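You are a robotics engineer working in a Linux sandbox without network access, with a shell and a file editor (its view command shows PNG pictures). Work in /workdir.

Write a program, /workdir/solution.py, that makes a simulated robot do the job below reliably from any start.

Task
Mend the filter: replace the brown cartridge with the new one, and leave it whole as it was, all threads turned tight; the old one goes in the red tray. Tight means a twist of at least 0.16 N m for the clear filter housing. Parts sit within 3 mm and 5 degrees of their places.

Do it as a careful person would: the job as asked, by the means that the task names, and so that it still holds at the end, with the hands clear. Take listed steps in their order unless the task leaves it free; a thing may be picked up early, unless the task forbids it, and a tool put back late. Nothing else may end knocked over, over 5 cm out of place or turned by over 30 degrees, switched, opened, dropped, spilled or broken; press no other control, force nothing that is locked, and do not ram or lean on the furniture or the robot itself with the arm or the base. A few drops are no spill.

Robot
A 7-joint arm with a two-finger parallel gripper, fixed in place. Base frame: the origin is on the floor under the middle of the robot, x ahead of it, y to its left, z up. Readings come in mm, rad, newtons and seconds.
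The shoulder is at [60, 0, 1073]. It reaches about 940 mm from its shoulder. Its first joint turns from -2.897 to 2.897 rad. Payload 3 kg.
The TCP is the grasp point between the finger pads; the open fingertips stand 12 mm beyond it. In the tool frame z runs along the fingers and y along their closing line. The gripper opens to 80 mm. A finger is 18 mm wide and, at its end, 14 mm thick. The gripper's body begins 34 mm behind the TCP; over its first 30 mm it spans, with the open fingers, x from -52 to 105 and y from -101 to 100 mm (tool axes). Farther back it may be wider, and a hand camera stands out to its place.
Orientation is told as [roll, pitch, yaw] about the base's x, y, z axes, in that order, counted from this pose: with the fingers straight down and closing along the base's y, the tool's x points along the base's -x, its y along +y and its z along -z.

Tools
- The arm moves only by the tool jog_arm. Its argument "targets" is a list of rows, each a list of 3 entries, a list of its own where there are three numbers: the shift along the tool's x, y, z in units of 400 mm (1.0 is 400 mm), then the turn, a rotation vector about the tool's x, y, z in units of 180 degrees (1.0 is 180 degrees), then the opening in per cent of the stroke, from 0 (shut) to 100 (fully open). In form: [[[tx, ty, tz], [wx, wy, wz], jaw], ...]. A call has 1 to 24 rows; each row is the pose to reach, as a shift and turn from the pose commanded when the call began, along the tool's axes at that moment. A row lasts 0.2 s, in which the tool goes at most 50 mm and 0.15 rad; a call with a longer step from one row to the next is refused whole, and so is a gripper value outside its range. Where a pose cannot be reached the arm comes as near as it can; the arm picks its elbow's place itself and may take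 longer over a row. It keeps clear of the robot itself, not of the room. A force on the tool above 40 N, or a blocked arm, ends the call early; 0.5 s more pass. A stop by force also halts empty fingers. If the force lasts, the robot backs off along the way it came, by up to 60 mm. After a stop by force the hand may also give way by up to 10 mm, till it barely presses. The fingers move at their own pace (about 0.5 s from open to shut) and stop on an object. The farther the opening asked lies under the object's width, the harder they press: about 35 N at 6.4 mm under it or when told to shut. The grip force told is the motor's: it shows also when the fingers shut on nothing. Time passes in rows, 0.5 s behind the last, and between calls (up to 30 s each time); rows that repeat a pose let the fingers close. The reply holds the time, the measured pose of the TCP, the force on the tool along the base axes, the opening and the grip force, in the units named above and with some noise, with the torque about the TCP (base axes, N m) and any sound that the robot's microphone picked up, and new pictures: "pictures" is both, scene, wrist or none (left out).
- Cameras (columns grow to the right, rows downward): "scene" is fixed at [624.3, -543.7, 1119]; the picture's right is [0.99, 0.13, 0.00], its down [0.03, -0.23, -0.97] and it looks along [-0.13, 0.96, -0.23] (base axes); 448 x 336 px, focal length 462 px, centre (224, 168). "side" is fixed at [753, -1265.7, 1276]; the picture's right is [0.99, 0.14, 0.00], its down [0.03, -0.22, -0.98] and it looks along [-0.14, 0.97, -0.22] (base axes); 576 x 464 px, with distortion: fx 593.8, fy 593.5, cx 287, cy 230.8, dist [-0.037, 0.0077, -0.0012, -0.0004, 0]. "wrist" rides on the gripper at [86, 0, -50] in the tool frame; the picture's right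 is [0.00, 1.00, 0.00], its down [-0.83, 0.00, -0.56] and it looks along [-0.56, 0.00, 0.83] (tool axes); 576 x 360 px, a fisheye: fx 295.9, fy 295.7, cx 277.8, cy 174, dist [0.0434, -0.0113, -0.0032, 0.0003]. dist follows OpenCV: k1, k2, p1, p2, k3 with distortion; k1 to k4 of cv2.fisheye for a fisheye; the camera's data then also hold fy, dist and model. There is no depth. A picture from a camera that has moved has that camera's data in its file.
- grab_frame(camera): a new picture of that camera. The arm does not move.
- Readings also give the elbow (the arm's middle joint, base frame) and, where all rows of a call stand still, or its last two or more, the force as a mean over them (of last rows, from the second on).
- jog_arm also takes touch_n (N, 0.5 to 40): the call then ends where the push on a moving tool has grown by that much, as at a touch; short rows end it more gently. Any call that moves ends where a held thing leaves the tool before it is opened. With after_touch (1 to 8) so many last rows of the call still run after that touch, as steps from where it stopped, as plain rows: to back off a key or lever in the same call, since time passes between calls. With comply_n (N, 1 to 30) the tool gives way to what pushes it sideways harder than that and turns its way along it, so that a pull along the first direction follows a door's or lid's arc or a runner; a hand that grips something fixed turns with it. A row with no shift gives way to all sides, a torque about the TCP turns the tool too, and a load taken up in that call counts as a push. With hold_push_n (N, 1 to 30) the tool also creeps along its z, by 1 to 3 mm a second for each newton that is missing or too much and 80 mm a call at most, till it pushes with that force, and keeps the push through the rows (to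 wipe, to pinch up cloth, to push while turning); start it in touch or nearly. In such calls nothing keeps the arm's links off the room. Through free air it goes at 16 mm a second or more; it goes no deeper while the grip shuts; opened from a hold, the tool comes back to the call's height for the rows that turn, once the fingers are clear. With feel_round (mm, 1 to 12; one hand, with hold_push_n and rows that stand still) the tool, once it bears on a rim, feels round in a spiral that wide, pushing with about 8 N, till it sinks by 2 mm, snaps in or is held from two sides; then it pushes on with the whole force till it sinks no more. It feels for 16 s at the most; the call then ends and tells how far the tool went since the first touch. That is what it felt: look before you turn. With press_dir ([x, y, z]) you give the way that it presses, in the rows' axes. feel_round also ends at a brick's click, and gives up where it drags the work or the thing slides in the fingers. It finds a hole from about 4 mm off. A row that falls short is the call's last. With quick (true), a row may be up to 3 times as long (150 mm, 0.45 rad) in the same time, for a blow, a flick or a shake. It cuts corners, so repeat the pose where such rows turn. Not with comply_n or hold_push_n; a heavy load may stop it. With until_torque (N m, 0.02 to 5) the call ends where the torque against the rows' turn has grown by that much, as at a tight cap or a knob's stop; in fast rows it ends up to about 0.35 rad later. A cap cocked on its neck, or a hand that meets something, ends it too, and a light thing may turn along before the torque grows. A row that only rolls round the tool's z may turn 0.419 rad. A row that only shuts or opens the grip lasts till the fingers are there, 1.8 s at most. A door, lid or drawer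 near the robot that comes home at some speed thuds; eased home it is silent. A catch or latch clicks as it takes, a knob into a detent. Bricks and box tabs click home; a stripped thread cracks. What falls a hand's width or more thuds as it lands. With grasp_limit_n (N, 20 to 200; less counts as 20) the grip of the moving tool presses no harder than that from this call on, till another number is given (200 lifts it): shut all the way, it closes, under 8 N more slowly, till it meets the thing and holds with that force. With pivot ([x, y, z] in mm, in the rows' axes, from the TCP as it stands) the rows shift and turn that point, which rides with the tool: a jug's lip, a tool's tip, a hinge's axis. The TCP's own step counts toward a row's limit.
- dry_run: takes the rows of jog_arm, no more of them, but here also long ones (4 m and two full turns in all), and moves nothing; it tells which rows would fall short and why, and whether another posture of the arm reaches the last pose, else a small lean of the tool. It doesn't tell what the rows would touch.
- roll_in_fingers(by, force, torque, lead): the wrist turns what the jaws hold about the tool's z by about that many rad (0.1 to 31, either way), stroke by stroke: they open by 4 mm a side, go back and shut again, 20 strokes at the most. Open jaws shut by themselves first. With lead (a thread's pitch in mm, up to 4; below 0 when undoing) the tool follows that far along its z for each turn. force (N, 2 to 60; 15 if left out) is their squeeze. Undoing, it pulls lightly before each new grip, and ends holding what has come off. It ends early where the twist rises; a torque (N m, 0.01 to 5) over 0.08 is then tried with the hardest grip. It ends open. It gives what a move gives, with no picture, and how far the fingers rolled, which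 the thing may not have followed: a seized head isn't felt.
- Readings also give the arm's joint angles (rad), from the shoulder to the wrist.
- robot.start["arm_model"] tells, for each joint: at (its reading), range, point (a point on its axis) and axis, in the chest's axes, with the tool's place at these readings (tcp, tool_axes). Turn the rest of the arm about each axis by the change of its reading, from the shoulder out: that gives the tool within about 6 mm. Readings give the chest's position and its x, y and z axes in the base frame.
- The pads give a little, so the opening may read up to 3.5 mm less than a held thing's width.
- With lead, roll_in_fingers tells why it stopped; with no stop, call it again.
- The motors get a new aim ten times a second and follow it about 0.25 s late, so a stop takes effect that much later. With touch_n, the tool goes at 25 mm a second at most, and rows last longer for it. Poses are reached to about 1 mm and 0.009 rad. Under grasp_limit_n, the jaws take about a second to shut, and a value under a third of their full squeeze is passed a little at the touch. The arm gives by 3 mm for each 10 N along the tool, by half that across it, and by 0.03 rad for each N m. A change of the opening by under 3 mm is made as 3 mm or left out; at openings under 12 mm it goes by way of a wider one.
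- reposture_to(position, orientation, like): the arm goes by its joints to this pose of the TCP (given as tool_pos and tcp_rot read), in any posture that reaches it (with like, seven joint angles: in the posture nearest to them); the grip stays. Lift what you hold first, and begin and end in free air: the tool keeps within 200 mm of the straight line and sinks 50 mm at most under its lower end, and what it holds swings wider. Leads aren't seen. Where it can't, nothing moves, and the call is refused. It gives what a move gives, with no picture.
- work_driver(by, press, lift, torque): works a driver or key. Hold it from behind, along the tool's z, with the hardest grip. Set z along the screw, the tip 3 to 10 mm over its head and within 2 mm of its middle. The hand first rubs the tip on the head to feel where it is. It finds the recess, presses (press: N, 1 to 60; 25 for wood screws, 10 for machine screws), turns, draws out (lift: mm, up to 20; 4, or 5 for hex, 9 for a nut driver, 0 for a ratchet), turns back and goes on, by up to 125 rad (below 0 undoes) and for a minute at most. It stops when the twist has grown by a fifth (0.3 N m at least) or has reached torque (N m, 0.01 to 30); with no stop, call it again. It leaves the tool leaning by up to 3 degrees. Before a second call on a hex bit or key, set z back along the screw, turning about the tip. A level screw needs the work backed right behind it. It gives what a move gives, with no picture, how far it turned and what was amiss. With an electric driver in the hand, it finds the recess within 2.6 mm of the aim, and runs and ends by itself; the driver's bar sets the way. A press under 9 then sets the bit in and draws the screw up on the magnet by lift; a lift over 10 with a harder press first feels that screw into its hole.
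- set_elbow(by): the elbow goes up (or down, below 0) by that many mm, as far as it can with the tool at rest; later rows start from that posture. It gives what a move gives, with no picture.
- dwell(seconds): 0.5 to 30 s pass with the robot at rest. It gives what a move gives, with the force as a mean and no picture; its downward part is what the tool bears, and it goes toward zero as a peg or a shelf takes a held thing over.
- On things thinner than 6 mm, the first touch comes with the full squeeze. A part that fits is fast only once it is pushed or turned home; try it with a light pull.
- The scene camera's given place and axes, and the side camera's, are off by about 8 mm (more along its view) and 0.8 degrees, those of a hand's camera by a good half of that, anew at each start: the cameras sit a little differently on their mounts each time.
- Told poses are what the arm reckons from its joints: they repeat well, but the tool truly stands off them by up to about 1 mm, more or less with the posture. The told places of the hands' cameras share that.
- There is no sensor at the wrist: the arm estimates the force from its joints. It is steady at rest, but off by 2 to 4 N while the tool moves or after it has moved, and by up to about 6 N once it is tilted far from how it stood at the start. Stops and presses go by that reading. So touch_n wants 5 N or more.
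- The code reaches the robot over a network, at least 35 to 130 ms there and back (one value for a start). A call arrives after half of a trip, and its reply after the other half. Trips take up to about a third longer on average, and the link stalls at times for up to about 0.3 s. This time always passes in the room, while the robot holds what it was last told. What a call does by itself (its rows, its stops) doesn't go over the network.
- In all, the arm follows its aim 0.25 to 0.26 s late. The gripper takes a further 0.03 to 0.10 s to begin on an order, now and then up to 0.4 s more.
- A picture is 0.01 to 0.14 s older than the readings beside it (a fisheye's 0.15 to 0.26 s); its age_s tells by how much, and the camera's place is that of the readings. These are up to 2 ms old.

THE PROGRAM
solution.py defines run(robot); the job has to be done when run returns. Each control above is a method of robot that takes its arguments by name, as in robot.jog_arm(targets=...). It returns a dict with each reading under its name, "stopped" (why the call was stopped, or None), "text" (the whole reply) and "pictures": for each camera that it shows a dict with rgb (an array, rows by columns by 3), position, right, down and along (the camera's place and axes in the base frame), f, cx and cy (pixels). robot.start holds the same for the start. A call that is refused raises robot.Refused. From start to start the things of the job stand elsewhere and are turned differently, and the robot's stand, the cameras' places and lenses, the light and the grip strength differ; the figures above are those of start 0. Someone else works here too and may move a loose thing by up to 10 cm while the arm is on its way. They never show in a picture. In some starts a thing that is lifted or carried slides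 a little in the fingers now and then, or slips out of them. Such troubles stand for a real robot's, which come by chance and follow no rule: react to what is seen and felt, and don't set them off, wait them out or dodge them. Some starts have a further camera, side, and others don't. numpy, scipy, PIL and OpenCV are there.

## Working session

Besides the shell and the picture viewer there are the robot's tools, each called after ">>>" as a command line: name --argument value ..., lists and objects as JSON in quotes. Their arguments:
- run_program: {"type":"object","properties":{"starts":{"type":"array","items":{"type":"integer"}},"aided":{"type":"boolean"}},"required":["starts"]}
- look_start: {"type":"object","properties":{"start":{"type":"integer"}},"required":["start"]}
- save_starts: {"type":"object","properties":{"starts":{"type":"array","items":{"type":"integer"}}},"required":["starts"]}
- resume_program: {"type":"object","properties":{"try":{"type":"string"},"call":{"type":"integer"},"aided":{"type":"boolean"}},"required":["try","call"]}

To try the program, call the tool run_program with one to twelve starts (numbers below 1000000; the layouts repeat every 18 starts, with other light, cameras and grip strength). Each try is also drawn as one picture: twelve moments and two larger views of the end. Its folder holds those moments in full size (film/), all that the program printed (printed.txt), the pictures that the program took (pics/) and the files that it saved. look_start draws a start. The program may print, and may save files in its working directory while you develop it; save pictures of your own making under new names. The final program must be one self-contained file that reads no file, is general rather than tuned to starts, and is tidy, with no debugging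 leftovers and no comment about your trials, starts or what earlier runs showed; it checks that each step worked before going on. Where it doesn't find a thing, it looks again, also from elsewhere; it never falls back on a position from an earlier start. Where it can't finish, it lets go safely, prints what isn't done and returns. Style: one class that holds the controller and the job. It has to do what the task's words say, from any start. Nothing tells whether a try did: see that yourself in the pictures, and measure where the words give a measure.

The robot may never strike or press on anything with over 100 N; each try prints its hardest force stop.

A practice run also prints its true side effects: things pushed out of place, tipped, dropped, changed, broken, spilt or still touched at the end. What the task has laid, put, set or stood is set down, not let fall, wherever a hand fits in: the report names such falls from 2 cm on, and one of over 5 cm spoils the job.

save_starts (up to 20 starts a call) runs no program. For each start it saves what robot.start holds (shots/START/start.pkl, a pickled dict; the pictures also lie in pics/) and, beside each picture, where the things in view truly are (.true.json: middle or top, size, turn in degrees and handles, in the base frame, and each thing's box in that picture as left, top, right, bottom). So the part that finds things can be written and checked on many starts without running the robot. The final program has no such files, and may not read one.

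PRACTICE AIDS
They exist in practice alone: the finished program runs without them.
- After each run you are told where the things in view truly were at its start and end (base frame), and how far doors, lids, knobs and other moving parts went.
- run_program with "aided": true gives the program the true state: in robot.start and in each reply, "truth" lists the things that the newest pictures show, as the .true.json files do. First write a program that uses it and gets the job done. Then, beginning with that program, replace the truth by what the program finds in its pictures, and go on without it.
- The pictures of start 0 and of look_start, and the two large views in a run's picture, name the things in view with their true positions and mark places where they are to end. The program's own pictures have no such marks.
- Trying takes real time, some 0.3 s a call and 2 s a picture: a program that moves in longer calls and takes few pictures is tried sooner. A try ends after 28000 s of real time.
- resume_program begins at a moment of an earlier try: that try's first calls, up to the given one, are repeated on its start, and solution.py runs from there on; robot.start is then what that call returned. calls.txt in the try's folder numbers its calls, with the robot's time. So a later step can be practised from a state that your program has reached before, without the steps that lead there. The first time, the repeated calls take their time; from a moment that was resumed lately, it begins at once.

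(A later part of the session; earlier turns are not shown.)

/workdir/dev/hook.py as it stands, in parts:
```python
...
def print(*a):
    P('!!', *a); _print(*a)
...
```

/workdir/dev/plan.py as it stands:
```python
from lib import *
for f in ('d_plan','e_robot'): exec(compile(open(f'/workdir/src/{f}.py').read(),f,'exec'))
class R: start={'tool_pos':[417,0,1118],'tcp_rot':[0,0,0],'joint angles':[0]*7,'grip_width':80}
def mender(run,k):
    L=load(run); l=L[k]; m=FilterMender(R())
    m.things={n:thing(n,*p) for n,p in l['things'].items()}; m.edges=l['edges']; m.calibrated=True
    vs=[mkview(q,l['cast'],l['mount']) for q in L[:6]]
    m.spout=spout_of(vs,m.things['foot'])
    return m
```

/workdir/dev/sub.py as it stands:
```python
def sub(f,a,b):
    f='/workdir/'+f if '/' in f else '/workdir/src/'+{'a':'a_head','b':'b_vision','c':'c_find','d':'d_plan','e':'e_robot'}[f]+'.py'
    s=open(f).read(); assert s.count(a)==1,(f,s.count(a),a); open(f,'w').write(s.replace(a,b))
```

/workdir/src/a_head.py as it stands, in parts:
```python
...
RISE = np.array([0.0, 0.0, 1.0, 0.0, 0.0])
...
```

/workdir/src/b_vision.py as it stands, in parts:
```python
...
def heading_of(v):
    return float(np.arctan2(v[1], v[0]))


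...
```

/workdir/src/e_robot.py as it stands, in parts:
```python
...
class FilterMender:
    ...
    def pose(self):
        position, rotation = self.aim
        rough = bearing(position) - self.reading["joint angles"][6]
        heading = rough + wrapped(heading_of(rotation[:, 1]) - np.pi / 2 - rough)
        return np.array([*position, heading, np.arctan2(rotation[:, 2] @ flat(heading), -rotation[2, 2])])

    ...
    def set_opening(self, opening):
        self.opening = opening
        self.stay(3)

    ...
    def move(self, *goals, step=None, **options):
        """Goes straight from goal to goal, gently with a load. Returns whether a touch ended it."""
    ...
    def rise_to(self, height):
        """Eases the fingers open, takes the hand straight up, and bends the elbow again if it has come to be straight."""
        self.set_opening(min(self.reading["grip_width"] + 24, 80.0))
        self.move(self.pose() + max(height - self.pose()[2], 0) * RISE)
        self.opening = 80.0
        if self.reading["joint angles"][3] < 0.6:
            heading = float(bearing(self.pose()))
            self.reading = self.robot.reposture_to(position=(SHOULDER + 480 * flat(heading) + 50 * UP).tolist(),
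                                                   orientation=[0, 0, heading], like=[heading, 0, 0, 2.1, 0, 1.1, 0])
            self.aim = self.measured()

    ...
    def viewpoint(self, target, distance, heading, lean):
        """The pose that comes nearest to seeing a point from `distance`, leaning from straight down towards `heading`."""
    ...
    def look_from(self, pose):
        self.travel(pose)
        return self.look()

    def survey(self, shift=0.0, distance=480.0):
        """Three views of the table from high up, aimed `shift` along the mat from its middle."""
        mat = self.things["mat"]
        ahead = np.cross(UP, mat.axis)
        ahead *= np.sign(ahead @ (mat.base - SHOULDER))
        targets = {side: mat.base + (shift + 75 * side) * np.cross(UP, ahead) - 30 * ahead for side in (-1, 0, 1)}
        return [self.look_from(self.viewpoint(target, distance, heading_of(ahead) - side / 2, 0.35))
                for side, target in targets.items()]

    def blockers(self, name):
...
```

```bash
cd /workdir && cat src/d_plan.py && cat dev/gully.py && cat dev/hook.py && cat dev/swivel.py
```

```text
# ---------------------------------------------------------------- the hand among the things

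def rotation_of(poses):
    """The tool's axes, as columns."""
    ahead, tilt = flat(poses[..., 3]), poses[..., 4:]
    y, z = np.cross(UP, ahead), np.sin(tilt) * ahead - np.cos(tilt) * UP
    return np.stack([np.cross(y, z), y, z], -1)


def poses_of(positions, headings, tilts):
    headings, tilts = np.broadcast_arrays(headings, tilts)
    return np.concatenate([np.broadcast_to(positions, (*tilts.shape, 3)), headings[..., None], tilts[..., None]], -1)


def wrapped(angle):
    return (angle + np.pi) % (2 * np.pi) - np.pi


def bearing(points):
    return np.arctan2(points[..., 1] - SHOULDER[1], points[..., 0] - SHOULDER[0])


def wrist_of(poses):
    """Where the arm's wrist has to be."""
    along, towards = rotation_of(poses)[..., 2], SHOULDER - poses[..., :3]
    return poses[..., :3] - 207 * along + 88 * unit(towards - dot(towards, along)[..., None] * along)


def strain(poses):
    """How awkward poses are for the arm; infinite where it can't take them."""
    wrist = wrist_of(poses)
    stretch, twist = np.linalg.norm(wrist - SHOULDER, axis=-1), poses[..., 3] - bearing(wrist)
    tilt, outward = abs(poses[..., 4]), poses[..., 4] * np.cos(twist)
    at_wrist = np.arccos(np.minimum((stretch ** 2 + FOREARM ** 2 - UPPER_ARM ** 2) / (2 * stretch * FOREARM), 1))
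    bend = np.arccos((SHOULDER[2] - wrist[..., 2]) / stretch) - at_wrist - outward
    slack = np.hypot(np.maximum(bend - LEAST_BEND, 0), tilt * np.sin(twist))
    possible = (stretch < STRETCH) & (twist > HEADINGS[0]) & (twist < HEADINGS[1]) & (tilt < 1.05) & (slack > 0.15)
    cost = 2.2 * ramp(stretch, STRETCH - 33, STRETCH) + 3 * ramp(slack, 0.7, 0.15) ** 2 + 0.05 * abs(twist)
    return np.where(possible, cost + tilt + 2 * np.maximum(-outward, 0), np.inf)


def within_reach(poses, stretch=STRETCH + 1):
    """The poses, drawn towards the robot as far as the arm's length calls for."""
    poses = poses.copy()
    for _ in range(4):
        wrist = wrist_of(poses)
        excess = np.maximum(np.linalg.norm(wrist - SHOULDER, axis=-1, keepdims=True) - stretch, 0)
        poses[..., :3] -= excess * flat(bearing(wrist))
    return poses


def path(start, goal, step):
    """Poses from just after `start` up to `goal`, no farther apart than one row may go."""
    change = goal - start
    count = int(max(np.linalg.norm(change[:3]) / step, np.linalg.norm(change[3:]) / 0.13)) + 1
    return np.linspace(start, goal, count + 1)[1:]


def in_tool(item, position, rotation):
    return thing(item.name, (item.base - position) @ rotation, item.axis @ rotation, item.score)


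def in_room(held, position, rotation):
    return thing(held.name, position + rotation @ held.base, rotation @ held.axis, held.score)


def headings_for(item):
    """The headings at which the fingers close across a round thing."""
    if stands(item):
        return bearing(item.base) + np.arange(HEADINGS[0] + 0.1, HEADINGS[1], 0.25)
    return heading_of(item.axis) + np.pi * np.arange(-2, 3)


def grip_on(item, headings, tilts, by_end=False):
    """Poses that take a round thing by an end, or else as near to its middle as the gripper's body allows."""
    poses, half, radius = poses_of(item.base, headings, tilts), half_length(item.shape), item.shape[0].radius
    along = rotation_of(poses)[..., 2]
    slant = along @ item.axis
    depth = np.minimum((30 - radius * np.sqrt(np.maximum(1 - slant ** 2, 0))) / (abs(slant) + 1e-6), half)
    depth = np.where(by_end | (abs(slant) > 0.6), np.minimum(depth, GRIP_DEPTH[item.name]), depth)
    poses[..., :3] = middle_of(item) - (np.sign(slant) * (half - depth))[..., None] * item.axis
    if not stands(item):
        poses[..., 2] += 3
    return poses


def grips_on(item):
    """All the ways to take a round thing."""
    return np.reshape([grip_on(item, headings_for(item)[:, None], TILTS, by_end) for by_end in (False, True)], (-1, 5))


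def strokes_on(item, step):
    """The poses that set the shut fingertips on top of a lying thing, and how they then go to shift it by `step`. Where
    it rolls, they start behind its crest, go about twice as far as it does and end lower."""
    across = unit(np.cross(UP, item.axis))
    rolled = (step @ across) * across
    top = middle_of(item) + item.shape[0].radius * UP - 0.34 * rolled
    headings = headings_for(thing(item.name, top))[:, None]
    poses = np.reshape([poses_of(top + shift * item.axis, headings, TILTS) for shift in (0, -25, 25)], (-1, 5))
    rotations = rotation_of(poses)
    poses[:, :3] -= 9 * np.sign(poses[:, 4:]) * rotations[..., 0] + FINGER[0][0] * rotations[..., 2]
    poses = poses[np.isfinite(strain(poses))]
    run = np.append(step + 0.9 * rolled - 0.25 * np.linalg.norm(rolled) * UP, (0, 0))
    return poses[hand_gaps(poses + 10 * RISE, 0.0, surface_of(item)) > 3], run


def placings(held, goal, headings):
    """Poses that bring a held thing to the base and axis of `goal`."""
    tilts = wrapped(np.arctan2(goal.axis[2], flat(headings) @ goal.axis) - np.arctan2(-held.axis[2], -held.axis[0]))
    poses = poses_of(goal.base, headings, tilts)
    poses[..., :3] -= rotation_of(poses) @ held.base
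    return poses


def best_of(places, count):
    return sorted(places, key=lambda place: place.score)[:count]


def surface_of(item):
    """Points on a thing, close enough together that the hand can't pass between them."""
    if isinstance(item.shape, Plate):
        plate = item.shape
        across = np.cos(plate.lean) * np.cross(UP, item.axis) + np.sin(plate.lean) * UP
        steps = np.linspace(-0.5, 0.5, 13)
        return np.array([item.base + a * plate.length * item.axis + b * plate.width * across
                         for a in steps for b in steps if plate.lean or max(abs(a), abs(b)) == 0.5])
    return np.concatenate([item.base + height * item.axis + piece.radius * ring_about(item.axis, piece.radius // 2.5 + 2)
                           for piece in item.shape
                           for height in np.linspace(piece.high, piece.low, int((piece.high - piece.low) / 22 + 1.7))])


def hand_boxes(opening):
    """Boxes (low corner, high corner) that hold the half of the hand with y above 0, in the tool's axes, and the room
    that its finger needs to close."""
    pad = opening / 2
    return np.array([[[-9, pad - 12, -11], [9, pad + 16, 12]], [[-10, pad - 12, -34], [10, pad + 36, -11]],
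                     [[-25, 0, -60], [25, 101, -34]], [[-34, 0, -135], [34, 101, -60]],
                     [[-52, 0, -110], [105, 32, -34]], [[-65, 0, -290], [65, 65, -95]]])


def hand_gaps(poses, opening, points):
    """For each pose, how far the hand and the forearm stay from the points."""
    local, wrist = (points - poses[:, None, :3]) @ rotation_of(poses), wrist_of(poses)[:, None]
    local[..., 1] = abs(local[..., 1])
    gaps = [np.linalg.norm(local - np.clip(local, *box), axis=-1) for box in hand_boxes(opening)]
    forearm = unit(SHOULDER - wrist)
    nearest = wrist + np.clip(dot(points - wrist, forearm), 0, 250)[..., None] * forearm
    return np.min([*gaps, np.linalg.norm(points - nearest, axis=-1) - 65], (0, 2))


def crowding(gaps):
    """The cost of coming that near to something."""
    return np.where(gaps > 3, 2 * ramp(gaps, 28, 3), np.inf)


# ======== dev: lay a part down and roll it off the back of the mat
class Gully(Dev):
    done = False
    def fit_part(s, name):
        rng = np.random.default_rng(int(np.asarray(s.robot.start['pictures']['wrist']['rgb']).sum()))
        if s.done or name != (NEW if rng.random() < SHARE else HOUSING):
            return super().fit_part(name)
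        F = s.things['foot'].base; u = s.things['mat'].axis; u = u * np.sign(u @ (s.things['tray'].base - F)); v = np.cross(UP, u)
        r, h = SHAPES[name][0].radius, half_length(SHAPES[name]); yaw = rng.normal() * 0.1
        if stands(s.things[name]) or abs(s.things[name].axis @ u) < 0.9:
            goals = [thing(name, F + a * u + b * v + r * UP - h * ax, ax, (60 - b) / 40 + rng.random()) for a in (-150, -170, -190, -210) for b in (60, 40, 20, 0, -20) for ax in flat(heading_of(u) + yaw + np.array([0, np.pi]))]
            goals = [g for g in goals if distance_to(g, s.obstacles(name)).min() > 15]
            if not s.bring(name, goals):
                if not s.bring(name, s.free_places(name, flat(bearing(F) + np.array([-0.8, 0, 0.8])))): print('CANNOT LAY'); s.done = True
                return
        s.done = True
        for _ in range(6):
            item = s.things[name]; ac = unit(np.cross(UP, item.axis)); step = ac * np.sign(ac @ v) * min(1.8 * r, max(-beyond(s.things['mat'], middle_of(item)) + 8, 10) if (middle_of(item) - F) @ v > 20 else 99)
            starts, run = strokes_on(item, step); c = s.cost(starts, name, opening=0.) + s.cost(starts + run, name, opening=0.)
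            start = starts[c.argmin()]; s.opening = 0.; s.travel(start + 10 * RISE); s.move(start - 18 * RISE, step=1.5, touch_n=6)
            for _ in range(2): s.move(s.pose() + (run - run[2] * RISE) / 2, step=2.5, hold_push_n=7, press_dir=s.down())
            s.move(s.pose() + 40 * RISE); s.things[name] = thing(name, item.base + step, item.axis); s.review()
            if name not in s.things or beyond(s.things['mat'], middle_of(s.things[name])) > 0: break
        if name in s.things: print('GULLY', name, ((middle_of(s.things[name]) - F) @ np.array([u, v]).T).round(), 'r %.0f' % np.linalg.norm((middle_of(s.things[name]) - SHOULDER)[:2]))
        P('!! GULLY done')
Dev = Gully


# ======== dev logging
import pickle, time, traceback
np.set_printoptions(precision=2, suppress=True, linewidth=200)
LOG = []
LINES = []
def P(*a):
    LINES.append(' '.join(str(x) for x in a))
class Spy:
    def __init__(s, robot):
        s.r = robot; s.start = robot.start; s.Refused = robot.Refused; s.n = 0; s.last = robot.start; s.truth = {}
    def __getattr__(s, k):
        f = getattr(s.r, k)
        def g(**kw):
            r = f(**kw); s.n += 1
            for t in r.get('truth', []):
                if 'centre' in t: s.truth[t['name']] = t
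            if k == 'grab_frame':
                LOG.append(dict(pictures=r['pictures'], truth=r.get('truth', []), n=s.n, arm={q: s.last[q] for q in ('tool_pos', 'tcp_rot', 'grip_width')}, cast=s.m.cast, mount=s.m.mount.copy(), edges=s.m.edges, held=s.m.held and (s.m.held.name, s.m.held.base, s.m.held.axis), things={q: (i.base.copy(), i.axis.copy()) for q, i in s.m.things.items()}))
                P('  #%d pic %d' % (s.n, len(LOG) - 1))
            elif k == 'dry_run':
                P('  #%d dry' % s.n, {q: v for q, v in r.items() if q != 'truth'})
            else:
                s.last = r
                o = {q: v for q, v in kw.items() if q != 'targets'}
                P('  #%d t%.1f n%d' % (s.n, r['clock'], len(kw.get('targets', []))), o or '', r['tool_pos'], r['tcp_rot'], 'F', r['contact_force'], 'Tz', r['ft_torque'][2], 'w', r['grip_width'], 'q', np.array(r['joint angles']), 'elb', np.round(r['elbow']), (r['stopped'] or '')[:(200 if 'feel_round' in kw else 60)], r.get('heard') or '')
            return r
        return g
def desc(i):
    return '%s %s %s %.2f' % (i.name, middle_of(i), i.axis, i.score) if i else 'None'
_track = track
def track(item, *a, **k):
    r = _track(item, *a, **k); track.last = r; return r
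class Dev(FilterMender):
    def tru(s, name):
        for k, t in s.robot.truth.items():
            if name.split()[0] in k and 'centre' in t: return 'true %s tilt %s yaw %s' % (t['centre'], t.get('tilt'), t.get('yaw'))
        return ''
    def note(s, item, views, least):
        ok = super().note(item, views, least)
        P('   note', ok, 'p%d' % (len(LOG) - 1), desc(s.things.get(item.name) if ok else item), s.tru(item.name)); return ok
    def measure_held(s, view):
        b = s.held; super().measure_held(view)
        P('   held', 'p%d' % (len(LOG) - 1), b.name, b.base, b.axis, '->', s.held.base, s.held.axis, middle_of(in_room(s.held, *s.measured())), s.tru(b.name))
    def feel_top(s, item):
        h = super().feel_top(item); P('   top', h, 'seen', item.base[2] + 161); return h
    def lower(s, goal):
        h = super().lower(goal); P('   lowered %.1f' % h); return h
def _trace(k):
    def g(s, *a, **kw):
        P('>', k, *[round(x, 2) if isinstance(x, float) else x for x in a if isinstance(x, (str, float))], 'cpu %.0f' % time.process_time())
        r = getattr(FilterMender, k)(s, *a, **kw)
        if k == 'get_bearings': P('   mount', s.mount[:3], np.degrees(s.mount[3:]), 'foot', s.things['foot'].base, s.tru('housing'))
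        if k == 'tell_ends': P('   ends', desc(s.things[a[0]]), s.tru(a[0]))
        return r
    setattr(Dev, k, g)
for _k in ('get_bearings', 'stand_up', 'take_housing_off', 'bin_old', 'fit_part', 'screw_housing_on', 'review', 'approach', 'carry', 'tell_ends', 'free_hand', 'locate', 'shove', 'make_room'):
    _trace(_k)
_print = print
def print(*a):
    P('!!', *a); _print(*a)
def run(robot):
    spy = Spy(robot); m = Dev(spy); spy.m = m
    try:
        m.mend()
    except Exception:
        P(traceback.format_exc()); _print(traceback.format_exc()[-700:])
    open('trace.txt', 'w').write('\n'.join(LINES) + '\n')
    pickle.dump(LOG, open('log.pkl', 'wb'))
    _print('END t=%.0f calls=%d pics=%d cpu=%.0f' % (spy.last['clock'], spy.n, len(LOG), time.process_time()))
from plan import *
import re
def rows(run):
    for l in open(f'/workdir/runs/{run}/trace.txt'):
        m=re.match(r'\s+#(\d+) t([\d.]+) .*?(\[[-\d., ]+\]) (\[[-\d., ]+\]) F .* q \[([^\]]*)\] elb \[([^\]]*)\]',l)
        if m:
            p=np.array(eval(m.group(3))); Rm=Rotation.from_euler('xyz',eval(m.group(4))).as_matrix()@DOWN
            q=np.array(m.group(5).split(),float); e=np.array(m.group(6).split(),float)
            al=Rm[:,2]; t=SHOULDER-p; w=p-207*al+88*unit(t-(t@al)*al); d=unit(w-SHOULDER); up=unit(UP-(UP@d)*d); o=e-SHOULDER
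            yield int(m.group(1)),p,Rm,q,np.arctan2(o@np.cross(up,d),o@up),None
        elif l[0] in '>!': yield None,None,None,None,None,l.strip()
if __name__=='__main__':
  if sys.argv[1]=='all':
    for d in sorted(glob.glob('/workdir/runs/0*_start*/trace.txt')):
        run=d.split('/')[3]
        if int(run[:3])<int(sys.argv[2]): continue
        r=[x for x in rows(run) if x[0]]
        if not r: continue
        Q=np.array([x[3] for x in r]); S=np.array([x[4] for x in r])
        print('%-13s L%2d swivel %5.2f %5.2f end %5.2f'%(run,int(run.split('start')[1])%18,S.min(),S.max(),S[-1]),'|q3| %.2f |q5| %.2f q6min %.2f q7 %.2f %.2f'%(abs(Q[:,2]).max(),abs(Q[:,4]).max(),Q[:,5].min(),Q[:,6].min(),Q[:,6].max()))
  else:
    for n,p,Rm,q,s,l in rows(sys.argv[1]):
        if l: print(l[:60])
        elif int(sys.argv[2])<=n<=int(sys.argv[3]):
            h=heading_of(Rm[:,1])-np.pi/2; print(n,p.round(),'twist %5.2f tilt %5.2f'%(wrapped(h-bearing(p)-.85)+.85,np.arctan2(Rm[:,2]@flat(h),-Rm[2,2])),q,'sw %.2f'%s)
```

```bash
cd /workdir/dev && python3 swivel.py all 35 && python3 swivel.py 036_start23 0 2000 | awk '/^>|^!/{print; next} {n++; if (n%6==0) print}' | cut -c1-150 | head -150
```

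```text
035_start201  L 3 swivel -1.19  0.41 end -0.30 |q3| 1.21 |q5| 1.88 q6min -0.10 q7 -2.53 1.39
036_start20   L 2 swivel -1.18  0.00 end -0.43 |q3| 1.37 |q5| 1.80 q6min 0.06 q7 -2.96 1.55
036_start23   L 5 swivel -0.57  0.91 end  0.14 |q3| 2.88 |q5| 2.88 q6min -0.57 q7 -2.67 2.08
036_start24   L 6 swivel -0.49  1.03 end  0.01 |q3| 1.51 |q5| 2.37 q6min -0.04 q7 -3.02 2.01
036_start25   L 7 swivel -0.64  1.13 end  0.12 |q3| 2.88 |q5| 2.86 q6min -0.58 q7 -2.66 2.09
036_start28   L10 swivel -0.62  0.01 end -0.07 |q3| 0.89 |q5| 0.67 q6min 0.66 q7 -2.69 1.42
036_start30   L12 swivel -0.59  0.08 end -0.11 |q3| 0.69 |q5| 0.59 q6min 0.61 q7 -2.76 1.74
036_start32   L14 swivel -1.33  0.87 end -0.75 |q3| 1.82 |q5| 2.73 q6min -0.05 q7 -2.99 2.08
036_start33   L15 swivel -0.75  0.03 end -0.09 |q3| 0.92 |q5| 0.59 q6min 0.44 q7 -2.69 1.42
> get_bearings cpu 1
8 [ 387.  428. 1144.] twist -0.63 tilt -0.07 [ 0.74 -0.03  0.16  1.9   0.05  1.33  0.6 ] sw 0.01
> locate leaflet cpu 4
17 [542. 437. 960.] twist  0.70 tilt  0.00 [ 0.5   0.43  0.27  1.78 -0.14  0.94 -0.62] sw -0.12
24 [540. 434. 947.] twist  0.70 tilt  0.00 [ 0.49  0.44  0.27  1.8  -0.14  0.91 -0.61] sw -0.13
> locate leaflet cpu 7
> locate tray cpu 8
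> locate new cartridge cpu 8
> tell_ends new cartridge cpu 12
> take_housing_off cpu 12
> approach housing cpu 15
32 [540. 434. 887.] twist -1.00 tilt -0.01 [ 0.7   0.52  0.03  1.83 -0.02  0.79  1.01] sw -0.02
39 [542. 435. 889.] twist  3.00 tilt  0.00 [ 0.08  0.67  0.74  1.8  -0.57  0.89 -2.66] sw -0.48
45 [541. 435. 891.] twist  3.01 tilt  0.00 [ 0.07  0.67  0.75  1.8  -0.57  0.9  -2.66] sw -0.49
51 [540. 434. 893.] twist  3.00 tilt -0.00 [ 0.07  0.67  0.75  1.81 -0.57  0.9  -2.65] sw -0.48
57 [540. 435. 895.] twist  3.01 tilt  0.00 [ 0.07  0.67  0.76  1.8  -0.57  0.91 -2.66] sw -0.49
63 [541. 435. 897.] twist  3.01 tilt  0.01 [ 0.07  0.67  0.76  1.79 -0.56  0.92 -2.66] sw -0.49
> carry cpu 16
70 [474. 568. 890.] twist  2.75 tilt  0.00 [ 0.38  0.83  0.72  1.53 -0.6   1.02 -2.43] sw -0.56
> bin_old cpu 16
> approach brown cartridge cpu 16
77 [538. 441. 934.] twist  0.37 tilt  0.00 [ 0.46  0.48  0.32  1.8  -0.19  0.89 -0.25] sw -0.16
85 [539. 433. 856.] twist  0.25 tilt  0.00 [ 0.49  0.59  0.27  1.83 -0.22  0.74 -0.11] sw -0.17
> carry tray cpu 17
92 [684. 295. 834.] twist  0.50 tilt  0.00 [ 0.27  0.74  0.2   1.63 -0.19  0.79 -0.39] sw -0.15
> approach new cartridge cpu 17
99 [382. 586. 877.] twist -0.75 tilt  0.80 [ 1.66  0.62 -0.62  1.98 -1.2   0.28  2.02] sw 0.25
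> carry cpu 18
107 [368. 587. 873.] twist  0.16 tilt  0.12 [ 0.62  0.61  0.49  1.86 -0.41  0.65  0.09] sw -0.32
114 [353. 588. 761.] twist  1.40 tilt -0.77 [ 1.01  1.01  0.36  1.42 -1.07  1.34 -0.64] sw -0.38
121 [350. 573. 792.] twist -1.03 tilt  0.46 [ 1.13  0.67  0.01  1.91 -0.91  0.51  1.86] sw -0.09
> review cpu 18
127 [ 552.  285. 1134.] twist  0.76 tilt -0.07 [ 0.16  0.06  0.39  1.82 -0.07  1.31 -0.71] sw -0.03
136 [370. 598. 803.] twist -1.28 tilt  0.45 [ 0.97  0.76  0.22  1.71 -0.9   0.79  2.  ] sw -0.23
> review cpu 19
142 [411. 653. 953.] twist -1.27 tilt  0.45 [ 0.96  0.7   0.28  1.42 -0.72  1.06  1.72] sw -0.24
150 [ 392.  447. 1134.] twist -0.64 tilt -0.07 [0.09 0.04 0.84 1.86 0.02 1.31 0.64] sw -0.03
> review cpu 20
157 [431. 680. 826.] twist -1.27 tilt  0.45 [ 0.93  1.04  0.35  1.17 -0.89  1.03  1.8 ] sw -0.38
165 [ 391.  447. 1134.] twist -0.65 tilt -0.07 [-0.21  0.05  1.15  1.87 -0.01  1.31  0.66] sw -0.05
172 [439. 691. 827.] twist -1.27 tilt  0.45 [ 0.9   1.11  0.44  1.06 -0.97  1.1   1.79] sw -0.47
> review cpu 21
179 [ 465.  359. 1134.] twist  0.07 tilt -0.07 [-0.71 -0.1   1.4   1.91  0.1   1.32 -0.14] sw 0.12
!! GULLY new cartridge [-229.  102.] r 774
!! GULLY done
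> fit_part new cartridge cpu 22
> stand_up new cartridge cpu 22
> shove new cartridge cpu 27
187 [429. 693. 783.] twist  1.95 tilt -0.70 [-1.52 -1.25  2.47  1.19 -0.1   0.72 -1.57] sw 0.64
> review cpu 28
193 [410. 713. 825.] twist  1.93 tilt -0.70 [-1.49 -1.2   2.45  1.16 -0.09  0.81 -1.61] sw 0.63
200 [ 465.  359. 1134.] twist  0.06 tilt -0.06 [-1.07  0.07  1.83  1.91 -0.08  1.31 -0.  ] sw -0.09
> fit_part new cartridge cpu 28
> stand_up new cartridge cpu 28
> approach new cartridge cpu 33
209 [430. 696. 794.] twist  1.24 tilt -0.00 [-1.74 -1.31  2.46  0.85  0.72  1.17 -1.47] sw 0.75
> carry cpu 33
216 [294. 689. 780.] twist  2.12 tilt -0.00 [-1.42 -1.09  2.49  1.35  0.73  0.94 -2.47] sw 0.65
> fit_part new cartridge cpu 34
> stand_up new cartridge cpu 34
> approach new cartridge cpu 35
223 [267. 683. 808.] twist  2.10 tilt -0.60 [-0.99 -1.15  2.23  1.69  0.48  0.48 -2.1 ] sw 0.89
> carry cpu 35
230 [324. 620. 849.] twist  0.20 tilt  0.44 [-1.17 -0.83  2.31  1.9   1.43  0.54 -1.15] sw 0.66
237 [351. 587. 819.] twist -0.75 tilt  0.96 [-1.22 -1.15  2.51  1.57  2.15 -0.44 -0.89] sw 0.84
> fit_part new cartridge cpu 36
> approach new cartridge cpu 36
!! Setback: the arm fell short of a pose.
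> review cpu 36
244 [398. 511. 941.] twist -0.39 tilt  0.56 [-1.79 -0.54  2.84  1.67  2.88 -0.48 -2.4 ] sw 0.20
!! Setback: the arm fell short of a pose.
> review cpu 36
!! Setback: the arm fell short of a pose.
> review cpu 36
250 [400. 504. 954.] twist -0.36 tilt  0.56 [-1.8  -0.5   2.85  1.69  2.86 -0.49 -2.43] sw 0.19
!! Setback: the arm fell short of a pose.
> review cpu 36
!! Setback: the arm fell short of a pose.
> review cpu 36
!! Setback: the arm fell short of a pose.
> review cpu 36
256 [400. 500. 954.] twist -0.35 tilt  0.57 [-1.81 -0.48  2.85  1.71  2.87 -0.47 -2.44] sw 0.18
!! Setback: the arm fell short of a pose.
> review cpu 36
!! Setback: the arm fell short of a pose.
> review cpu 36
262 [402. 490. 954.] twist -0.33 tilt  0.56 [-1.82 -0.47  2.86  1.74  2.85 -0.46 -2.46] sw 0.17
!! Setback: the arm fell short of a pose.
!! The hand could not be taken clear: the arm fell short of 
!! Not done: fit the new cartridge; screw the housing on tig
```

```bash
cd /workdir/dev && python3 - <<'EOF'
from sub import sub
sub('e', '''        """Eases the fingers open, takes the hand straight up, and bends the elbow again if it has come to be straight."""
        self.set_opening(min(self.reading["grip_width"] + 24, 80.0))
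        self.move(self.pose() + max(height - self.pose()[2], 0) * RISE)
        self.opening = 80.0
        if self.reading["joint angles"][3] < 0.6:
''', '''        """Eases the fingers open and takes the hand straight up."""
        self.set_opening(min(self.reading["grip_width"] + 24, 80.0))
        self.move(self.pose() + max(height - self.pose()[2], 0) * RISE)
        self.opening = 80.0
        self.unwind(2.0)

    def unwind(self, most):
        """Takes the arm to its usual posture if it is straight, or if its upper arm or forearm has rolled by over `most`."""
        upper_roll, elbow, lower_roll = self.reading["joint angles"][2:5]
        if elbow < 0.6 or max(abs(upper_roll), abs(lower_roll)) > most:
''')
sub('e', '''        return [self.look_from(self.viewpoint(target, distance, heading_of(ahead) - side / 2, 0.35))
                for side, target in targets.items()]
''', '''        views = [self.look_from(self.viewpoint(target, distance, heading_of(ahead) - side / 2, 0.35))
                 for side, target in targets.items()]
        self.unwind(0.5)
        return views
''')
s=open('gully.py').read()
s=s.replace("""        F = s.things['foot'].base;""","""        s.tries = getattr(s, 'tries', 0) + 1
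        if s.tries > 4: s.done = True; print('CANNOT LAY'); return
        F = s.things['foot'].base;""",1)
open('gully.py','w').write(s)
EOF
grep -v "^  #" ../runs/036_start20/trace.txt | cut -c1-170 | tail -70; ls ../runs/036_start20
```

```text
   ends housing [530.78 690.56 763.  ] [-0.65  0.76 -0.03] 0.89 true [529.0, 695.0, 759.0] tilt 90 yaw -140.0
> fit_part housing cpu 37
> stand_up housing cpu 37
> shove housing cpu 38
> review cpu 38
   note True p50 foot [574.22 468.4  764.55] [0. 0. 1.] 0.94 true [587.0, 463.0, 771.0] tilt 0 yaw -46.0
   note True p50 tray [719.88 331.03 768.01] [0.71 0.71 0.  ] 0.97 true [721.0, 332.0, 753.0] tilt 0 yaw -45.0
   note True p50 housing [490.56 665.92 766.85] [-0.67  0.74 -0.06] 0.82 true [491.0, 666.0, 767.0] tilt 90 yaw -136.0
   note True p50 new cartridge [573.69 468.4  823.45] [0. 0. 1.] 0.75 true [575.0, 469.0, 823.0] tilt 0 yaw -123.0
   note True p50 brown cartridge [718.98 330.34 793.57] [0. 0. 1.] 0.82 true [719.0, 331.0, 793.0] tilt 0 yaw -48.0
> fit_part housing cpu 38
> stand_up housing cpu 38
> approach housing cpu 39
   note True p51 housing [491.81 663.44 770.84] [-0.69  0.72 -0.04] 0.90 true [491.0, 666.0, 767.0] tilt 90 yaw -136.0
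> carry cpu 39
   held p52 housing [12.93 -0.17  2.52] [-1.    0.03  0.04] -> [12.93 -0.17  2.52] [-1.    0.03  0.04] [450.16 602.53 793.19] true [448.0, 603.0, 789.0] tilt 88 yaw -83.0
   lowered 5.7
   note True p53 housing [446.65 616.24 770.8 ] [-0.99 -0.12 -0.03] 0.75 true [445.0, 617.0, 767.0] tilt 90 yaw -83.0
> fit_part housing cpu 39
> stand_up housing cpu 39
> approach housing cpu 40
   note True p54 housing [442.12 616.31 765.22] [-0.99 -0.11 -0.02] 0.86 true [445.0, 617.0, 767.0] tilt 90 yaw -83.0
> carry cpu 40
!! Setback: the housing slipped out of the fingers.
> review cpu 40
   note True p57 foot [574.37 468.43 764.42] [0. 0. 1.] 0.95 true [587.0, 463.0, 771.0] tilt 0 yaw -46.0
   note True p57 tray [720.08 331.02 768.06] [0.71 0.71 0.  ] 0.98 true [721.0, 332.0, 753.0] tilt 0 yaw -45.0
> locate housing cpu 40
   note True p57 housing [426.28 590.35 768.69] [-0.87  0.48 -0.04] 0.87 true [427.0, 591.0, 767.0] tilt 90 yaw -118.0
   note True p57 new cartridge [573.97 468.32 823.39] [0. 0. 1.] 0.75 true [575.0, 469.0, 823.0] tilt 0 yaw -123.0
   note True p57 brown cartridge [719.42 330.19 793.48] [0. 0. 1.] 0.79 true [719.0, 331.0, 793.0] tilt 0 yaw -48.0
> tell_ends housing cpu 45
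   note True p58 housing [429.47 587.4  770.94] [-0.87  0.48 -0.03] 0.93 true [427.0, 591.0, 767.0] tilt 90 yaw -118.0
   ends housing [429.47 587.4  770.94] [-0.87  0.48 -0.03] 0.93 true [427.0, 591.0, 767.0] tilt 90 yaw -118.0
> fit_part housing cpu 45
> stand_up housing cpu 45
> approach housing cpu 46
   note True p59 housing [425.81 590.4  768.85] [-0.88  0.47 -0.  ] 0.83 true [427.0, 591.0, 767.0] tilt 90 yaw -118.0
> carry cpu 46
!! Setback: the housing slipped out of the fingers.
> review cpu 46
   note True p62 foot [574.55 468.63 764.18] [0. 0. 1.] 0.93 true [587.0, 463.0, 771.0] tilt 0 yaw -46.0
   note True p62 tray [719.52 331.23 768.12] [0.7  0.71 0.  ] 0.98 true [721.0, 332.0, 753.0] tilt 0 yaw -45.0
> locate housing cpu 46
   note True p62 housing [444.22 587.74 807.52] [0. 0. 1.] 0.83 true [445.0, 588.0, 807.0] tilt 0 yaw -159.0
   note True p62 new cartridge [574.04 468.49 823.34] [0. 0. 1.] 0.76 true [575.0, 469.0, 823.0] tilt 0 yaw -123.0
   note True p62 brown cartridge [719.22 330.42 793.55] [0. 0. 1.] 0.79 true [719.0, 331.0, 793.0] tilt 0 yaw -48.0
> tell_ends housing cpu 51
   note True p63 housing [444.37 586.83 807.41] [0. 0. 1.] 0.76 true [445.0, 588.0, 807.0] tilt 0 yaw -159.0
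   ends housing [444.37 586.83 807.41] [0. 0. 1.] 0.76 true [445.0, 588.0, 807.0] tilt 0 yaw -159.0
> fit_part housing cpu 51
> approach housing cpu 51
   note True p64 housing [444.84 587.58 807.36] [0. 0. 1.] 0.82 true [445.0, 588.0, 807.0] tilt 0 yaw -159.0
   note True p65 housing [445.11 587.05 807.14] [0. 0. 1.] 0.89 true [445.0, 588.0, 807.0] tilt 0 yaw -159.0
> carry foot cpu 51
   held p66 housing [  0.01  -0.42 125.66] [ 0. -0. -1.] -> [  0.01  -0.42 125.66] [ 0. -0. -1.] [574.17 469.17 970.34] true [574.0, 470.0, 971.0] tilt 0 yaw -160.0
   note True p66 foot [574.36 468.9  764.17] [0. 0. 1.] 0.83 true [587.0, 463.0, 771.0] tilt 0 yaw -46.0
   lowered 0.7
   note True p67 housing [574.93 468.79 837.77] [0. 0. 1.] 0.83 true [575.0, 469.0, 839.0] tilt 0 yaw -159.0
> screw_housing_on cpu 51
> approach housing cpu 51
   note True p68 housing [574.23 468.06 837.53] [0. 0. 1.] 0.78 true [575.0, 469.0, 839.0] tilt 0 yaw -159.0
   note True p69 housing [573.6  467.84 837.44] [0. 0. 1.] 0.88 true [575.0, 469.0, 839.0] tilt 0 yaw -159.0
   top 899.2 seen 898.1748772349368
> review cpu 52
   note True p72 foot [574.49 469.12 764.22] [0. 0. 1.] 1.00 true [586.0, 461.0, 771.0] tilt 0 yaw -57.0
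   note True p72 tray [719.9  330.96 768.08] [0.71 0.7  0.  ] 0.97 true [721.0, 332.0, 753.0] tilt 0 yaw -45.0
   note True p72 housing [574.45 468.93 828.9 ] [0. 0. 1.] 0.87 true [575.0, 469.0, 830.0] tilt 0 yaw -170.0
   note True p72 brown cartridge [719.08 330.25 793.65] [0. 0. 1.] 0.77 true [719.0, 331.0, 793.0] tilt 0 yaw -48.0
!! The filter is mended.
calls.txt
film
film.png
log.pkl
pics
printed.txt
solution.py
trace.txt
```

```bash
cd /workdir/dev && awk '/^> screw_housing_on/{f=1} f' ../runs/036_start20/trace.txt | sed -e 's/ q \[.*elb \[[^]]*\]//' | cut -c1-190 | head -120
```

```text
> screw_housing_on cpu 51
> approach housing cpu 51
  #373 t718.8 n22  [574.1, 468.6, 949.5] [0.002, 0.003, 3.117] F [1.2, -1.1, 0.2] Tz -0.1 w 80.0  
  #374 t720.6 n6  [574.0, 469.6, 948.8] [0.002, 0.003, -2.543] F [1.0, -0.6, -0.4] Tz -0.09 w 80.0  
  #375 t721.4 n1  [574.0, 469.7, 949.0] [0.002, 0.004, -2.545] F [0.9, -0.5, -0.5] Tz -0.08 w 80.0  
  #376 pic 68
   note True p68 housing [574.23 468.06 837.53] [0. 0. 1.] 0.78 true [575.0, 469.0, 839.0] tilt 0 yaw -159.0
  #377 t722.6 n2  [574.4, 467.7, 934.2] [0.002, 0.002, -2.546] F [1.1, 0.0, -0.3] Tz -0.07 w 80.0  
  #378 t725.1 n10 {'touch_n': 9} [573.8, 468.1, 894.3] [0.002, 0.002, -2.546] F [0.0, -0.9, 0.9] Tz -0.06 w 80.0  
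  #379 t726.0 n1  [573.8, 468.1, 894.4] [0.002, 0.002, -2.546] F [0.1, -0.7, 1.0] Tz -0.04 w 80.0  
  #380 pic 69
   note True p69 housing [573.6  467.84 837.44] [0. 0. 1.] 0.88 true [575.0, 469.0, 839.0] tilt 0 yaw -159.0
  #381 t727.1 n2 {'touch_n': 9} [573.9, 468.1, 894.1] [-0.006, -0.004, -2.547] F [0.3, -1.4, 0.3] Tz -0.09 w 80.0  
  #382 t728.1 n2  [574.6, 469.2, 894.2] [-0.006, -0.004, -2.547] F [0.8, -1.4, 0.1] Tz -0.09 w 80.0  
  #383 t729.5 n3  [574.5, 468.4, 893.9] [0.002, 0.002, -2.546] F [0.5, -1.9, 0.5] Tz -0.12 w 56.9  
  #384 t734.4 n22 {'until_torque': 0.4} [575.2, 468.6, 891.6] [0.002, 0.0, -0.267] F [4.1, 0.0, 0.6] Tz -0.13 w 56.9  
  #385 t736.0 n12 {'touch_n': 7} [575.1, 468.6, 891.6] [0.001, 0.0, -0.272] F [3.9, 0.1, 0.7] Tz -0.15 w 56.9 stopped in row 5: the force on the tool changed by as much a 
  #386 t737.4 n3  [574.4, 468.9, 892.6] [-0.007, 0.002, -0.262] F [0.6, 0.0, -0.3] Tz -0.26 w 80.0  
  #387 t740.2 n11  [574.1, 469.4, 892.2] [0.003, -0.002, -2.532] F [0.7, -0.9, -0.2] Tz -0.13 w 80.0  
  #388 t741.2 n2  [575.0, 468.9, 891.9] [0.003, -0.002, -2.548] F [-0.3, -0.3, -0.4] Tz -0.12 w 80.0  
  #389 t742.6 n3  [575.2, 468.7, 892.0] [0.002, -0.002, -2.548] F [-0.4, -0.3, -0.5] Tz -0.1 w 57.7  
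  #390 t747.5 n22 {'until_torque': 0.4} [574.5, 468.8, 890.2] [0.003, -0.002, -0.267] F [0.2, 0.8, 0.0] Tz -0.25 w 57.7  
  #391 t748.9 n3  [574.3, 468.7, 891.0] [0.003, -0.002, -0.267] F [0.6, 0.7, -0.3] Tz -0.23 w 79.6  
  #392 t751.7 n11  [574.7, 468.0, 890.2] [0.002, 0.0, -2.54] F [-0.7, 0.2, -0.3] Tz -0.2 w 79.6  
  #393 t752.7 n2  [574.7, 469.0, 890.2] [0.002, 0.0, -2.541] F [-1.1, -1.4, 0.4] Tz -0.27 w 79.6  
  #394 t754.1 n3  [574.9, 468.8, 890.3] [0.0, 0.0, -2.541] F [-1.0, -1.2, 0.9] Tz -0.29 w 58.1  
  #395 t761.1 n22 {'until_torque': 0.4} [574.7, 468.8, 888.1] [0.002, 0.0, -0.257] F [0.8, -0.6, 0.9] Tz -0.14 w 58.1  
  #396 t762.5 n3  [574.7, 468.8, 888.1] [0.002, 0.0, -0.257] F [1.0, -0.7, 0.9] Tz -0.13 w 80.0  
  #397 t765.4 n11  [574.7, 468.8, 889.3] [-0.003, -0.004, -2.548] F [0.6, -1.1, 0.5] Tz -0.27 w 80.0  
  #398 t766.4 n2  [574.6, 468.9, 888.2] [-0.003, -0.004, -2.548] F [0.6, -1.5, 0.5] Tz -0.23 w 80.0  
  #399 t767.8 n3  [574.7, 468.8, 888.2] [-0.003, -0.004, -2.548] F [0.9, -1.5, 0.7] Tz -0.21 w 57.7  
  #400 t774.0 n22 {'until_torque': 0.4} [574.8, 468.7, 885.9] [-0.004, -0.002, -0.266] F [0.4, -1.2, 0.2] Tz -0.11 w 57.7  
  #401 t775.4 n3  [574.7, 468.6, 885.9] [-0.004, -0.002, -0.266] F [0.5, -1.1, 0.2] Tz -0.08 w 80.0  
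  #402 t778.2 n11  [574.9, 468.4, 886.4] [0.0, 0.001, -2.534] F [1.2, 0.7, -0.3] Tz -0.09 w 80.0  
  #403 t779.1 n2  [574.9, 468.4, 886.3] [-0.002, 0.0, -2.549] F [1.3, 0.6, -0.2] Tz -0.11 w 80.0  
  #404 t780.6 n3  [574.8, 468.6, 886.3] [0.0, 0.0, -2.549] F [1.3, 0.6, 0.1] Tz -0.08 w 57.3  
  #405 t783.5 n12 {'until_torque': 0.4} [575.0, 468.9, 885.3] [0.0, 0.0, 1.688] F [0.9, 0.6, 0.4] Tz -0.15 w 57.3  
  #406 t784.5 n2  [575.0, 468.9, 885.3] [0.0, 0.0, 1.658] F [0.9, 0.8, 1.5] Tz -0.1 w 57.3  
  #407 t785.5 n2  [575.0, 468.9, 885.3] [0.0, 0.0, 1.63] F [0.7, -0.2, 1.5] Tz -0.13 w 57.3  
  #408 t786.5 n2  [575.0, 468.9, 885.3] [0.0, 0.0, 1.599] F [1.0, 0.1, 0.0] Tz -0.17 w 57.3  
  #409 t787.5 n2  [575.0, 468.9, 885.3] [0.0, 0.0, 1.572] F [0.7, -0.1, 0.7] Tz -0.21 w 57.3  
  #410 t788.5 n2  [575.0, 468.9, 885.3] [0.0, 0.0, 1.543] F [0.8, -0.5, 0.2] Tz -0.17 w 57.3  
  #411 t790.3 n2  [575.0, 468.9, 885.2] [0.0, 0.0, 1.508] F [0.3, -0.3, 0.1] Tz -0.13 w 57.3  
  #412 t792.0 n2  [575.0, 468.9, 885.3] [0.0, 0.0, 1.482] F [-0.1, -0.5, 0.3] Tz -0.13 w 57.3  
  #413 t793.0 n2  [575.0, 468.9, 885.2] [0.0, 0.0, 1.451] F [-0.4, 0.1, -2.9] Tz -0.1 w 57.3  
  #414 t794.0 n2  [575.1, 468.9, 885.2] [0.0, 0.0, 1.422] F [-0.2, -0.6, -3.4] Tz -0.08 w 57.3  
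  #415 t795.0 n2  [575.1, 468.9, 885.2] [0.002, 0.0, 1.391] F [-1.1, 0.1, -2.9] Tz -0.11 w 57.3  
  #416 t796.0 n2  [575.1, 468.9, 885.2] [0.0, 0.0, 1.363] F [-0.7, 0.3, -2.9] Tz -0.13 w 57.3  
  #417 t797.0 n2  [575.1, 468.9, 885.2] [0.002, 0.0, 1.332] F [0.2, 0.0, -3.6] Tz -0.12 w 57.3  
  #418 t797.9 n2  [575.1, 468.9, 885.2] [0.0, 0.0, 1.304] F [0.2, -0.3, -3.4] Tz -0.1 w 57.3  
  #419 t799.0 n2  [575.1, 468.9, 885.2] [0.0, 0.0, 1.271] F [0.3, -1.2, -3.8] Tz -0.06 w 57.3  
  #420 t800.0 n2  [575.1, 468.9, 885.2] [0.0, 0.0, 1.243] F [-0.4, -0.7, -3.5] Tz -0.07 w 57.3  
  #421 t801.0 n2  [575.1, 468.9, 885.2] [0.0, 0.0, 1.213] F [-0.1, -1.2, -3.0] Tz -0.01 w 57.3  
  #422 t802.0 n2  [575.1, 468.9, 885.1] [0.002, 0.0, 1.183] F [-1.5, -0.9, -2.7] Tz 0.05 w 57.3  
  #423 t803.0 n2  [575.2, 468.9, 885.1] [0.002, 0.0, 1.154] F [-0.6, -0.3, -2.6] Tz 0.03 w 57.3  
  #424 t804.0 n2  [575.2, 468.9, 885.1] [0.0, 0.002, 1.122] F [0.1, -0.6, -3.4] Tz 0.02 w 57.3  
  #425 t805.0 n2  [575.2, 468.9, 885.1] [0.0, 0.002, 1.094] F [0.3, -0.6, -3.7] Tz 0.09 w 57.3  
  #426 t806.0 n2  [575.2, 468.9, 885.1] [0.0, 0.001, 1.066] F [0.7, -1.1, -3.3] Tz 0.06 w 57.3  
  #427 t807.0 n2  [575.2, 469.0, 885.1] [0.0, 0.002, 1.037] F [1.4, -1.1, -3.0] Tz 0.11 w 57.3  
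  #428 t808.0 n2  [575.2, 469.0, 885.1] [0.0, 0.002, 1.009] F [0.4, -0.1, -3.4] Tz 0.1 w 57.3  
  #429 t809.0 n2  [575.2, 469.0, 885.1] [0.0, 0.001, 0.98] F [0.4, 0.0, -4.2] Tz 0.13 w 57.3  
  #430 t810.1 n2  [575.2, 469.0, 885.1] [0.0, 0.002, 0.947] F [0.4, -0.1, -2.9] Tz 0.12 w 57.3  
  #431 t811.1 n2  [575.2, 469.0, 885.0] [0.0, 0.002, 0.918] F [0.7, 0.2, -3.3] Tz 0.13 w 57.3  
  #432 t812.1 n2  [575.2, 469.0, 885.0] [0.0, 0.002, 0.888] F [0.1, 0.0, -3.1] Tz 0.15 w 57.3  
  #433 t813.1 n2  [575.2, 469.0, 885.0] [0.0, 0.001, 0.864] F [0.2, -0.6, -3.6] Tz 0.35 w 57.3  
  #434 t814.0 n2  [575.1, 469.1, 885.0] [0.0, 0.002, 0.834] F [-0.1, 0.2, -3.1] Tz 0.38 w 57.3  
  #435 t815.0 n2  [575.3, 469.1, 885.0] [0.0, 0.001, 0.806] F [0.2, -0.3, -2.6] Tz 0.35 w 57.3  
  #436 t816.0 n2  [575.5, 469.2, 885.0] [0.0, 0.002, 0.774] F [0.4, 0.8, -3.2] Tz 0.38 w 57.3  
  #437 t817.0 n2  [575.5, 469.2, 885.0] [0.0, 0.002, 0.745] F [0.5, -0.5, -3.1] Tz 0.4 w 57.3  
  #438 t818.0 n2  [575.1, 469.3, 885.0] [0.0, 0.002, 0.714] F [-0.1, -0.4, -3.0] Tz 0.26 w 57.3  
  #439 t819.0 n2  [575.3, 469.4, 885.0] [0.0, 0.002, 0.689] F [1.1, 0.7, -2.5] Tz 0.4 w 57.3  
  #440 t821.4 n3  [575.3, 469.4, 885.8] [0.0, 0.002, 0.672] F [0.4, 0.8, 0.2] Tz -0.19 w 80.0  
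  #441 t822.5 n3  [574.4, 469.0, 930.5] [0.0, 0.0, 0.672] F [1.0, -0.3, -0.3] Tz -0.2 w 80.0  
  #442 t823.5 n2  [574.5, 468.9, 935.8] [0.0, 0.002, 0.672] F [0.5, -1.4, -0.5] Tz -0.24 w 80.0  
  #443 t825.1 n3  [574.4, 469.0, 935.8] [0.0, 0.002, 0.672] F [0.4, -1.5, -0.5] Tz -0.24 w 20.3  
  #444 t828.2 n22 {'touch_n': 6} [575.0, 468.7, 911.2] [0.0, 0.002, 0.672] F [-1.0, -0.3, 1.9] Tz -0.13 w 20.3 stopped in row 12: the force on the tool changed by as much  
  #445 t829.2 n2  [575.0, 468.8, 935.2] [0.002, -0.002, 0.672] F [0.2, 0.2, 0.0] Tz -0.17 w 20.3  
  #446 t830.8 n3  [574.9, 468.9, 935.2] [0.002, -0.002, 0.672] F [0.2, 0.1, 0.0] Tz -0.17 w 80.0  
   top 899.2 seen 898.1748772349368
> review cpu 52
  #447 t832.0 n3  [574.9, 468.9, 935.2] [0.002, -0.002, 0.672] F [0.3, 0.2, 0.1] Tz -0.17 w 80.0  
  #448 t833.0 n2  [574.8, 468.6, 953.1] [0.002, -0.002, 0.672] F [0.6, 0.0, 0.2] Tz -0.12 w 80.0  
  #449 t836.4 n14  [587.5, 320.7, 1133.0] [-0.002, 0.065, 1.281] F [0.7, 0.8, -0.7] Tz -0.22 w 80.0  
  #450 t837.2 n1  [587.5, 320.6, 1132.9] [-0.002, 0.065, 1.279] F [0.7, 0.7, -0.7] Tz -0.23 w 80.0  
  #451 pic 70
  #452 t839.6 n9  [499.1, 394.4, 1132.6] [-0.004, 0.075, 0.789] F [1.3, -0.9, 0.6] Tz -0.13 w 80.0  
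  #453 t840.4 n1  [499.2, 394.3, 1132.5] [-0.004, 0.075, 0.789] F [1.3, -0.9, 0.6] Tz -0.13 w 80.0  
  #454 pic 71
  #455 t843.0 n9  [426.6, 483.2, 1133.3] [-0.003, 0.07, 0.281] F [0.6, -1.9, 0.6] Tz -0.2 w 80.0  
  #456 t843.7 n1  [426.6, 483.1, 1133.3] [-0.002, 0.07, 0.283] F [0.5, -1.9, 0.6] Tz -0.2 w 80.0  
  #457 pic 72
   note True p72 foot [574.49 469.12 764.22] [0. 0. 1.] 1.00 true [586.0, 461.0, 771.0] tilt 0 yaw -57.0
   note True p72 tray [719.9  330.96 768.08] [0.71 0.7  0.  ] 0.97 true [721.0, 332.0, 753.0] tilt 0 yaw -45.0
   note True p72 housing [574.45 468.93 828.9 ] [0. 0. 1.] 0.87 true [575.0, 469.0, 830.0] tilt 0 yaw -170.0
   note True p72 brown cartridge [719.08 330.25 793.65] [0. 0. 1.] 0.77 true [719.0, 331.0, 793.0] tilt 0 yaw -48.0
  #458 t845.4 n3  [426.6, 483.1, 1133.3] [-0.002, 0.07, 0.283] F [0.6, -1.9, 0.8] Tz -0.2 w 80.0  
!! The filter is mended.
```

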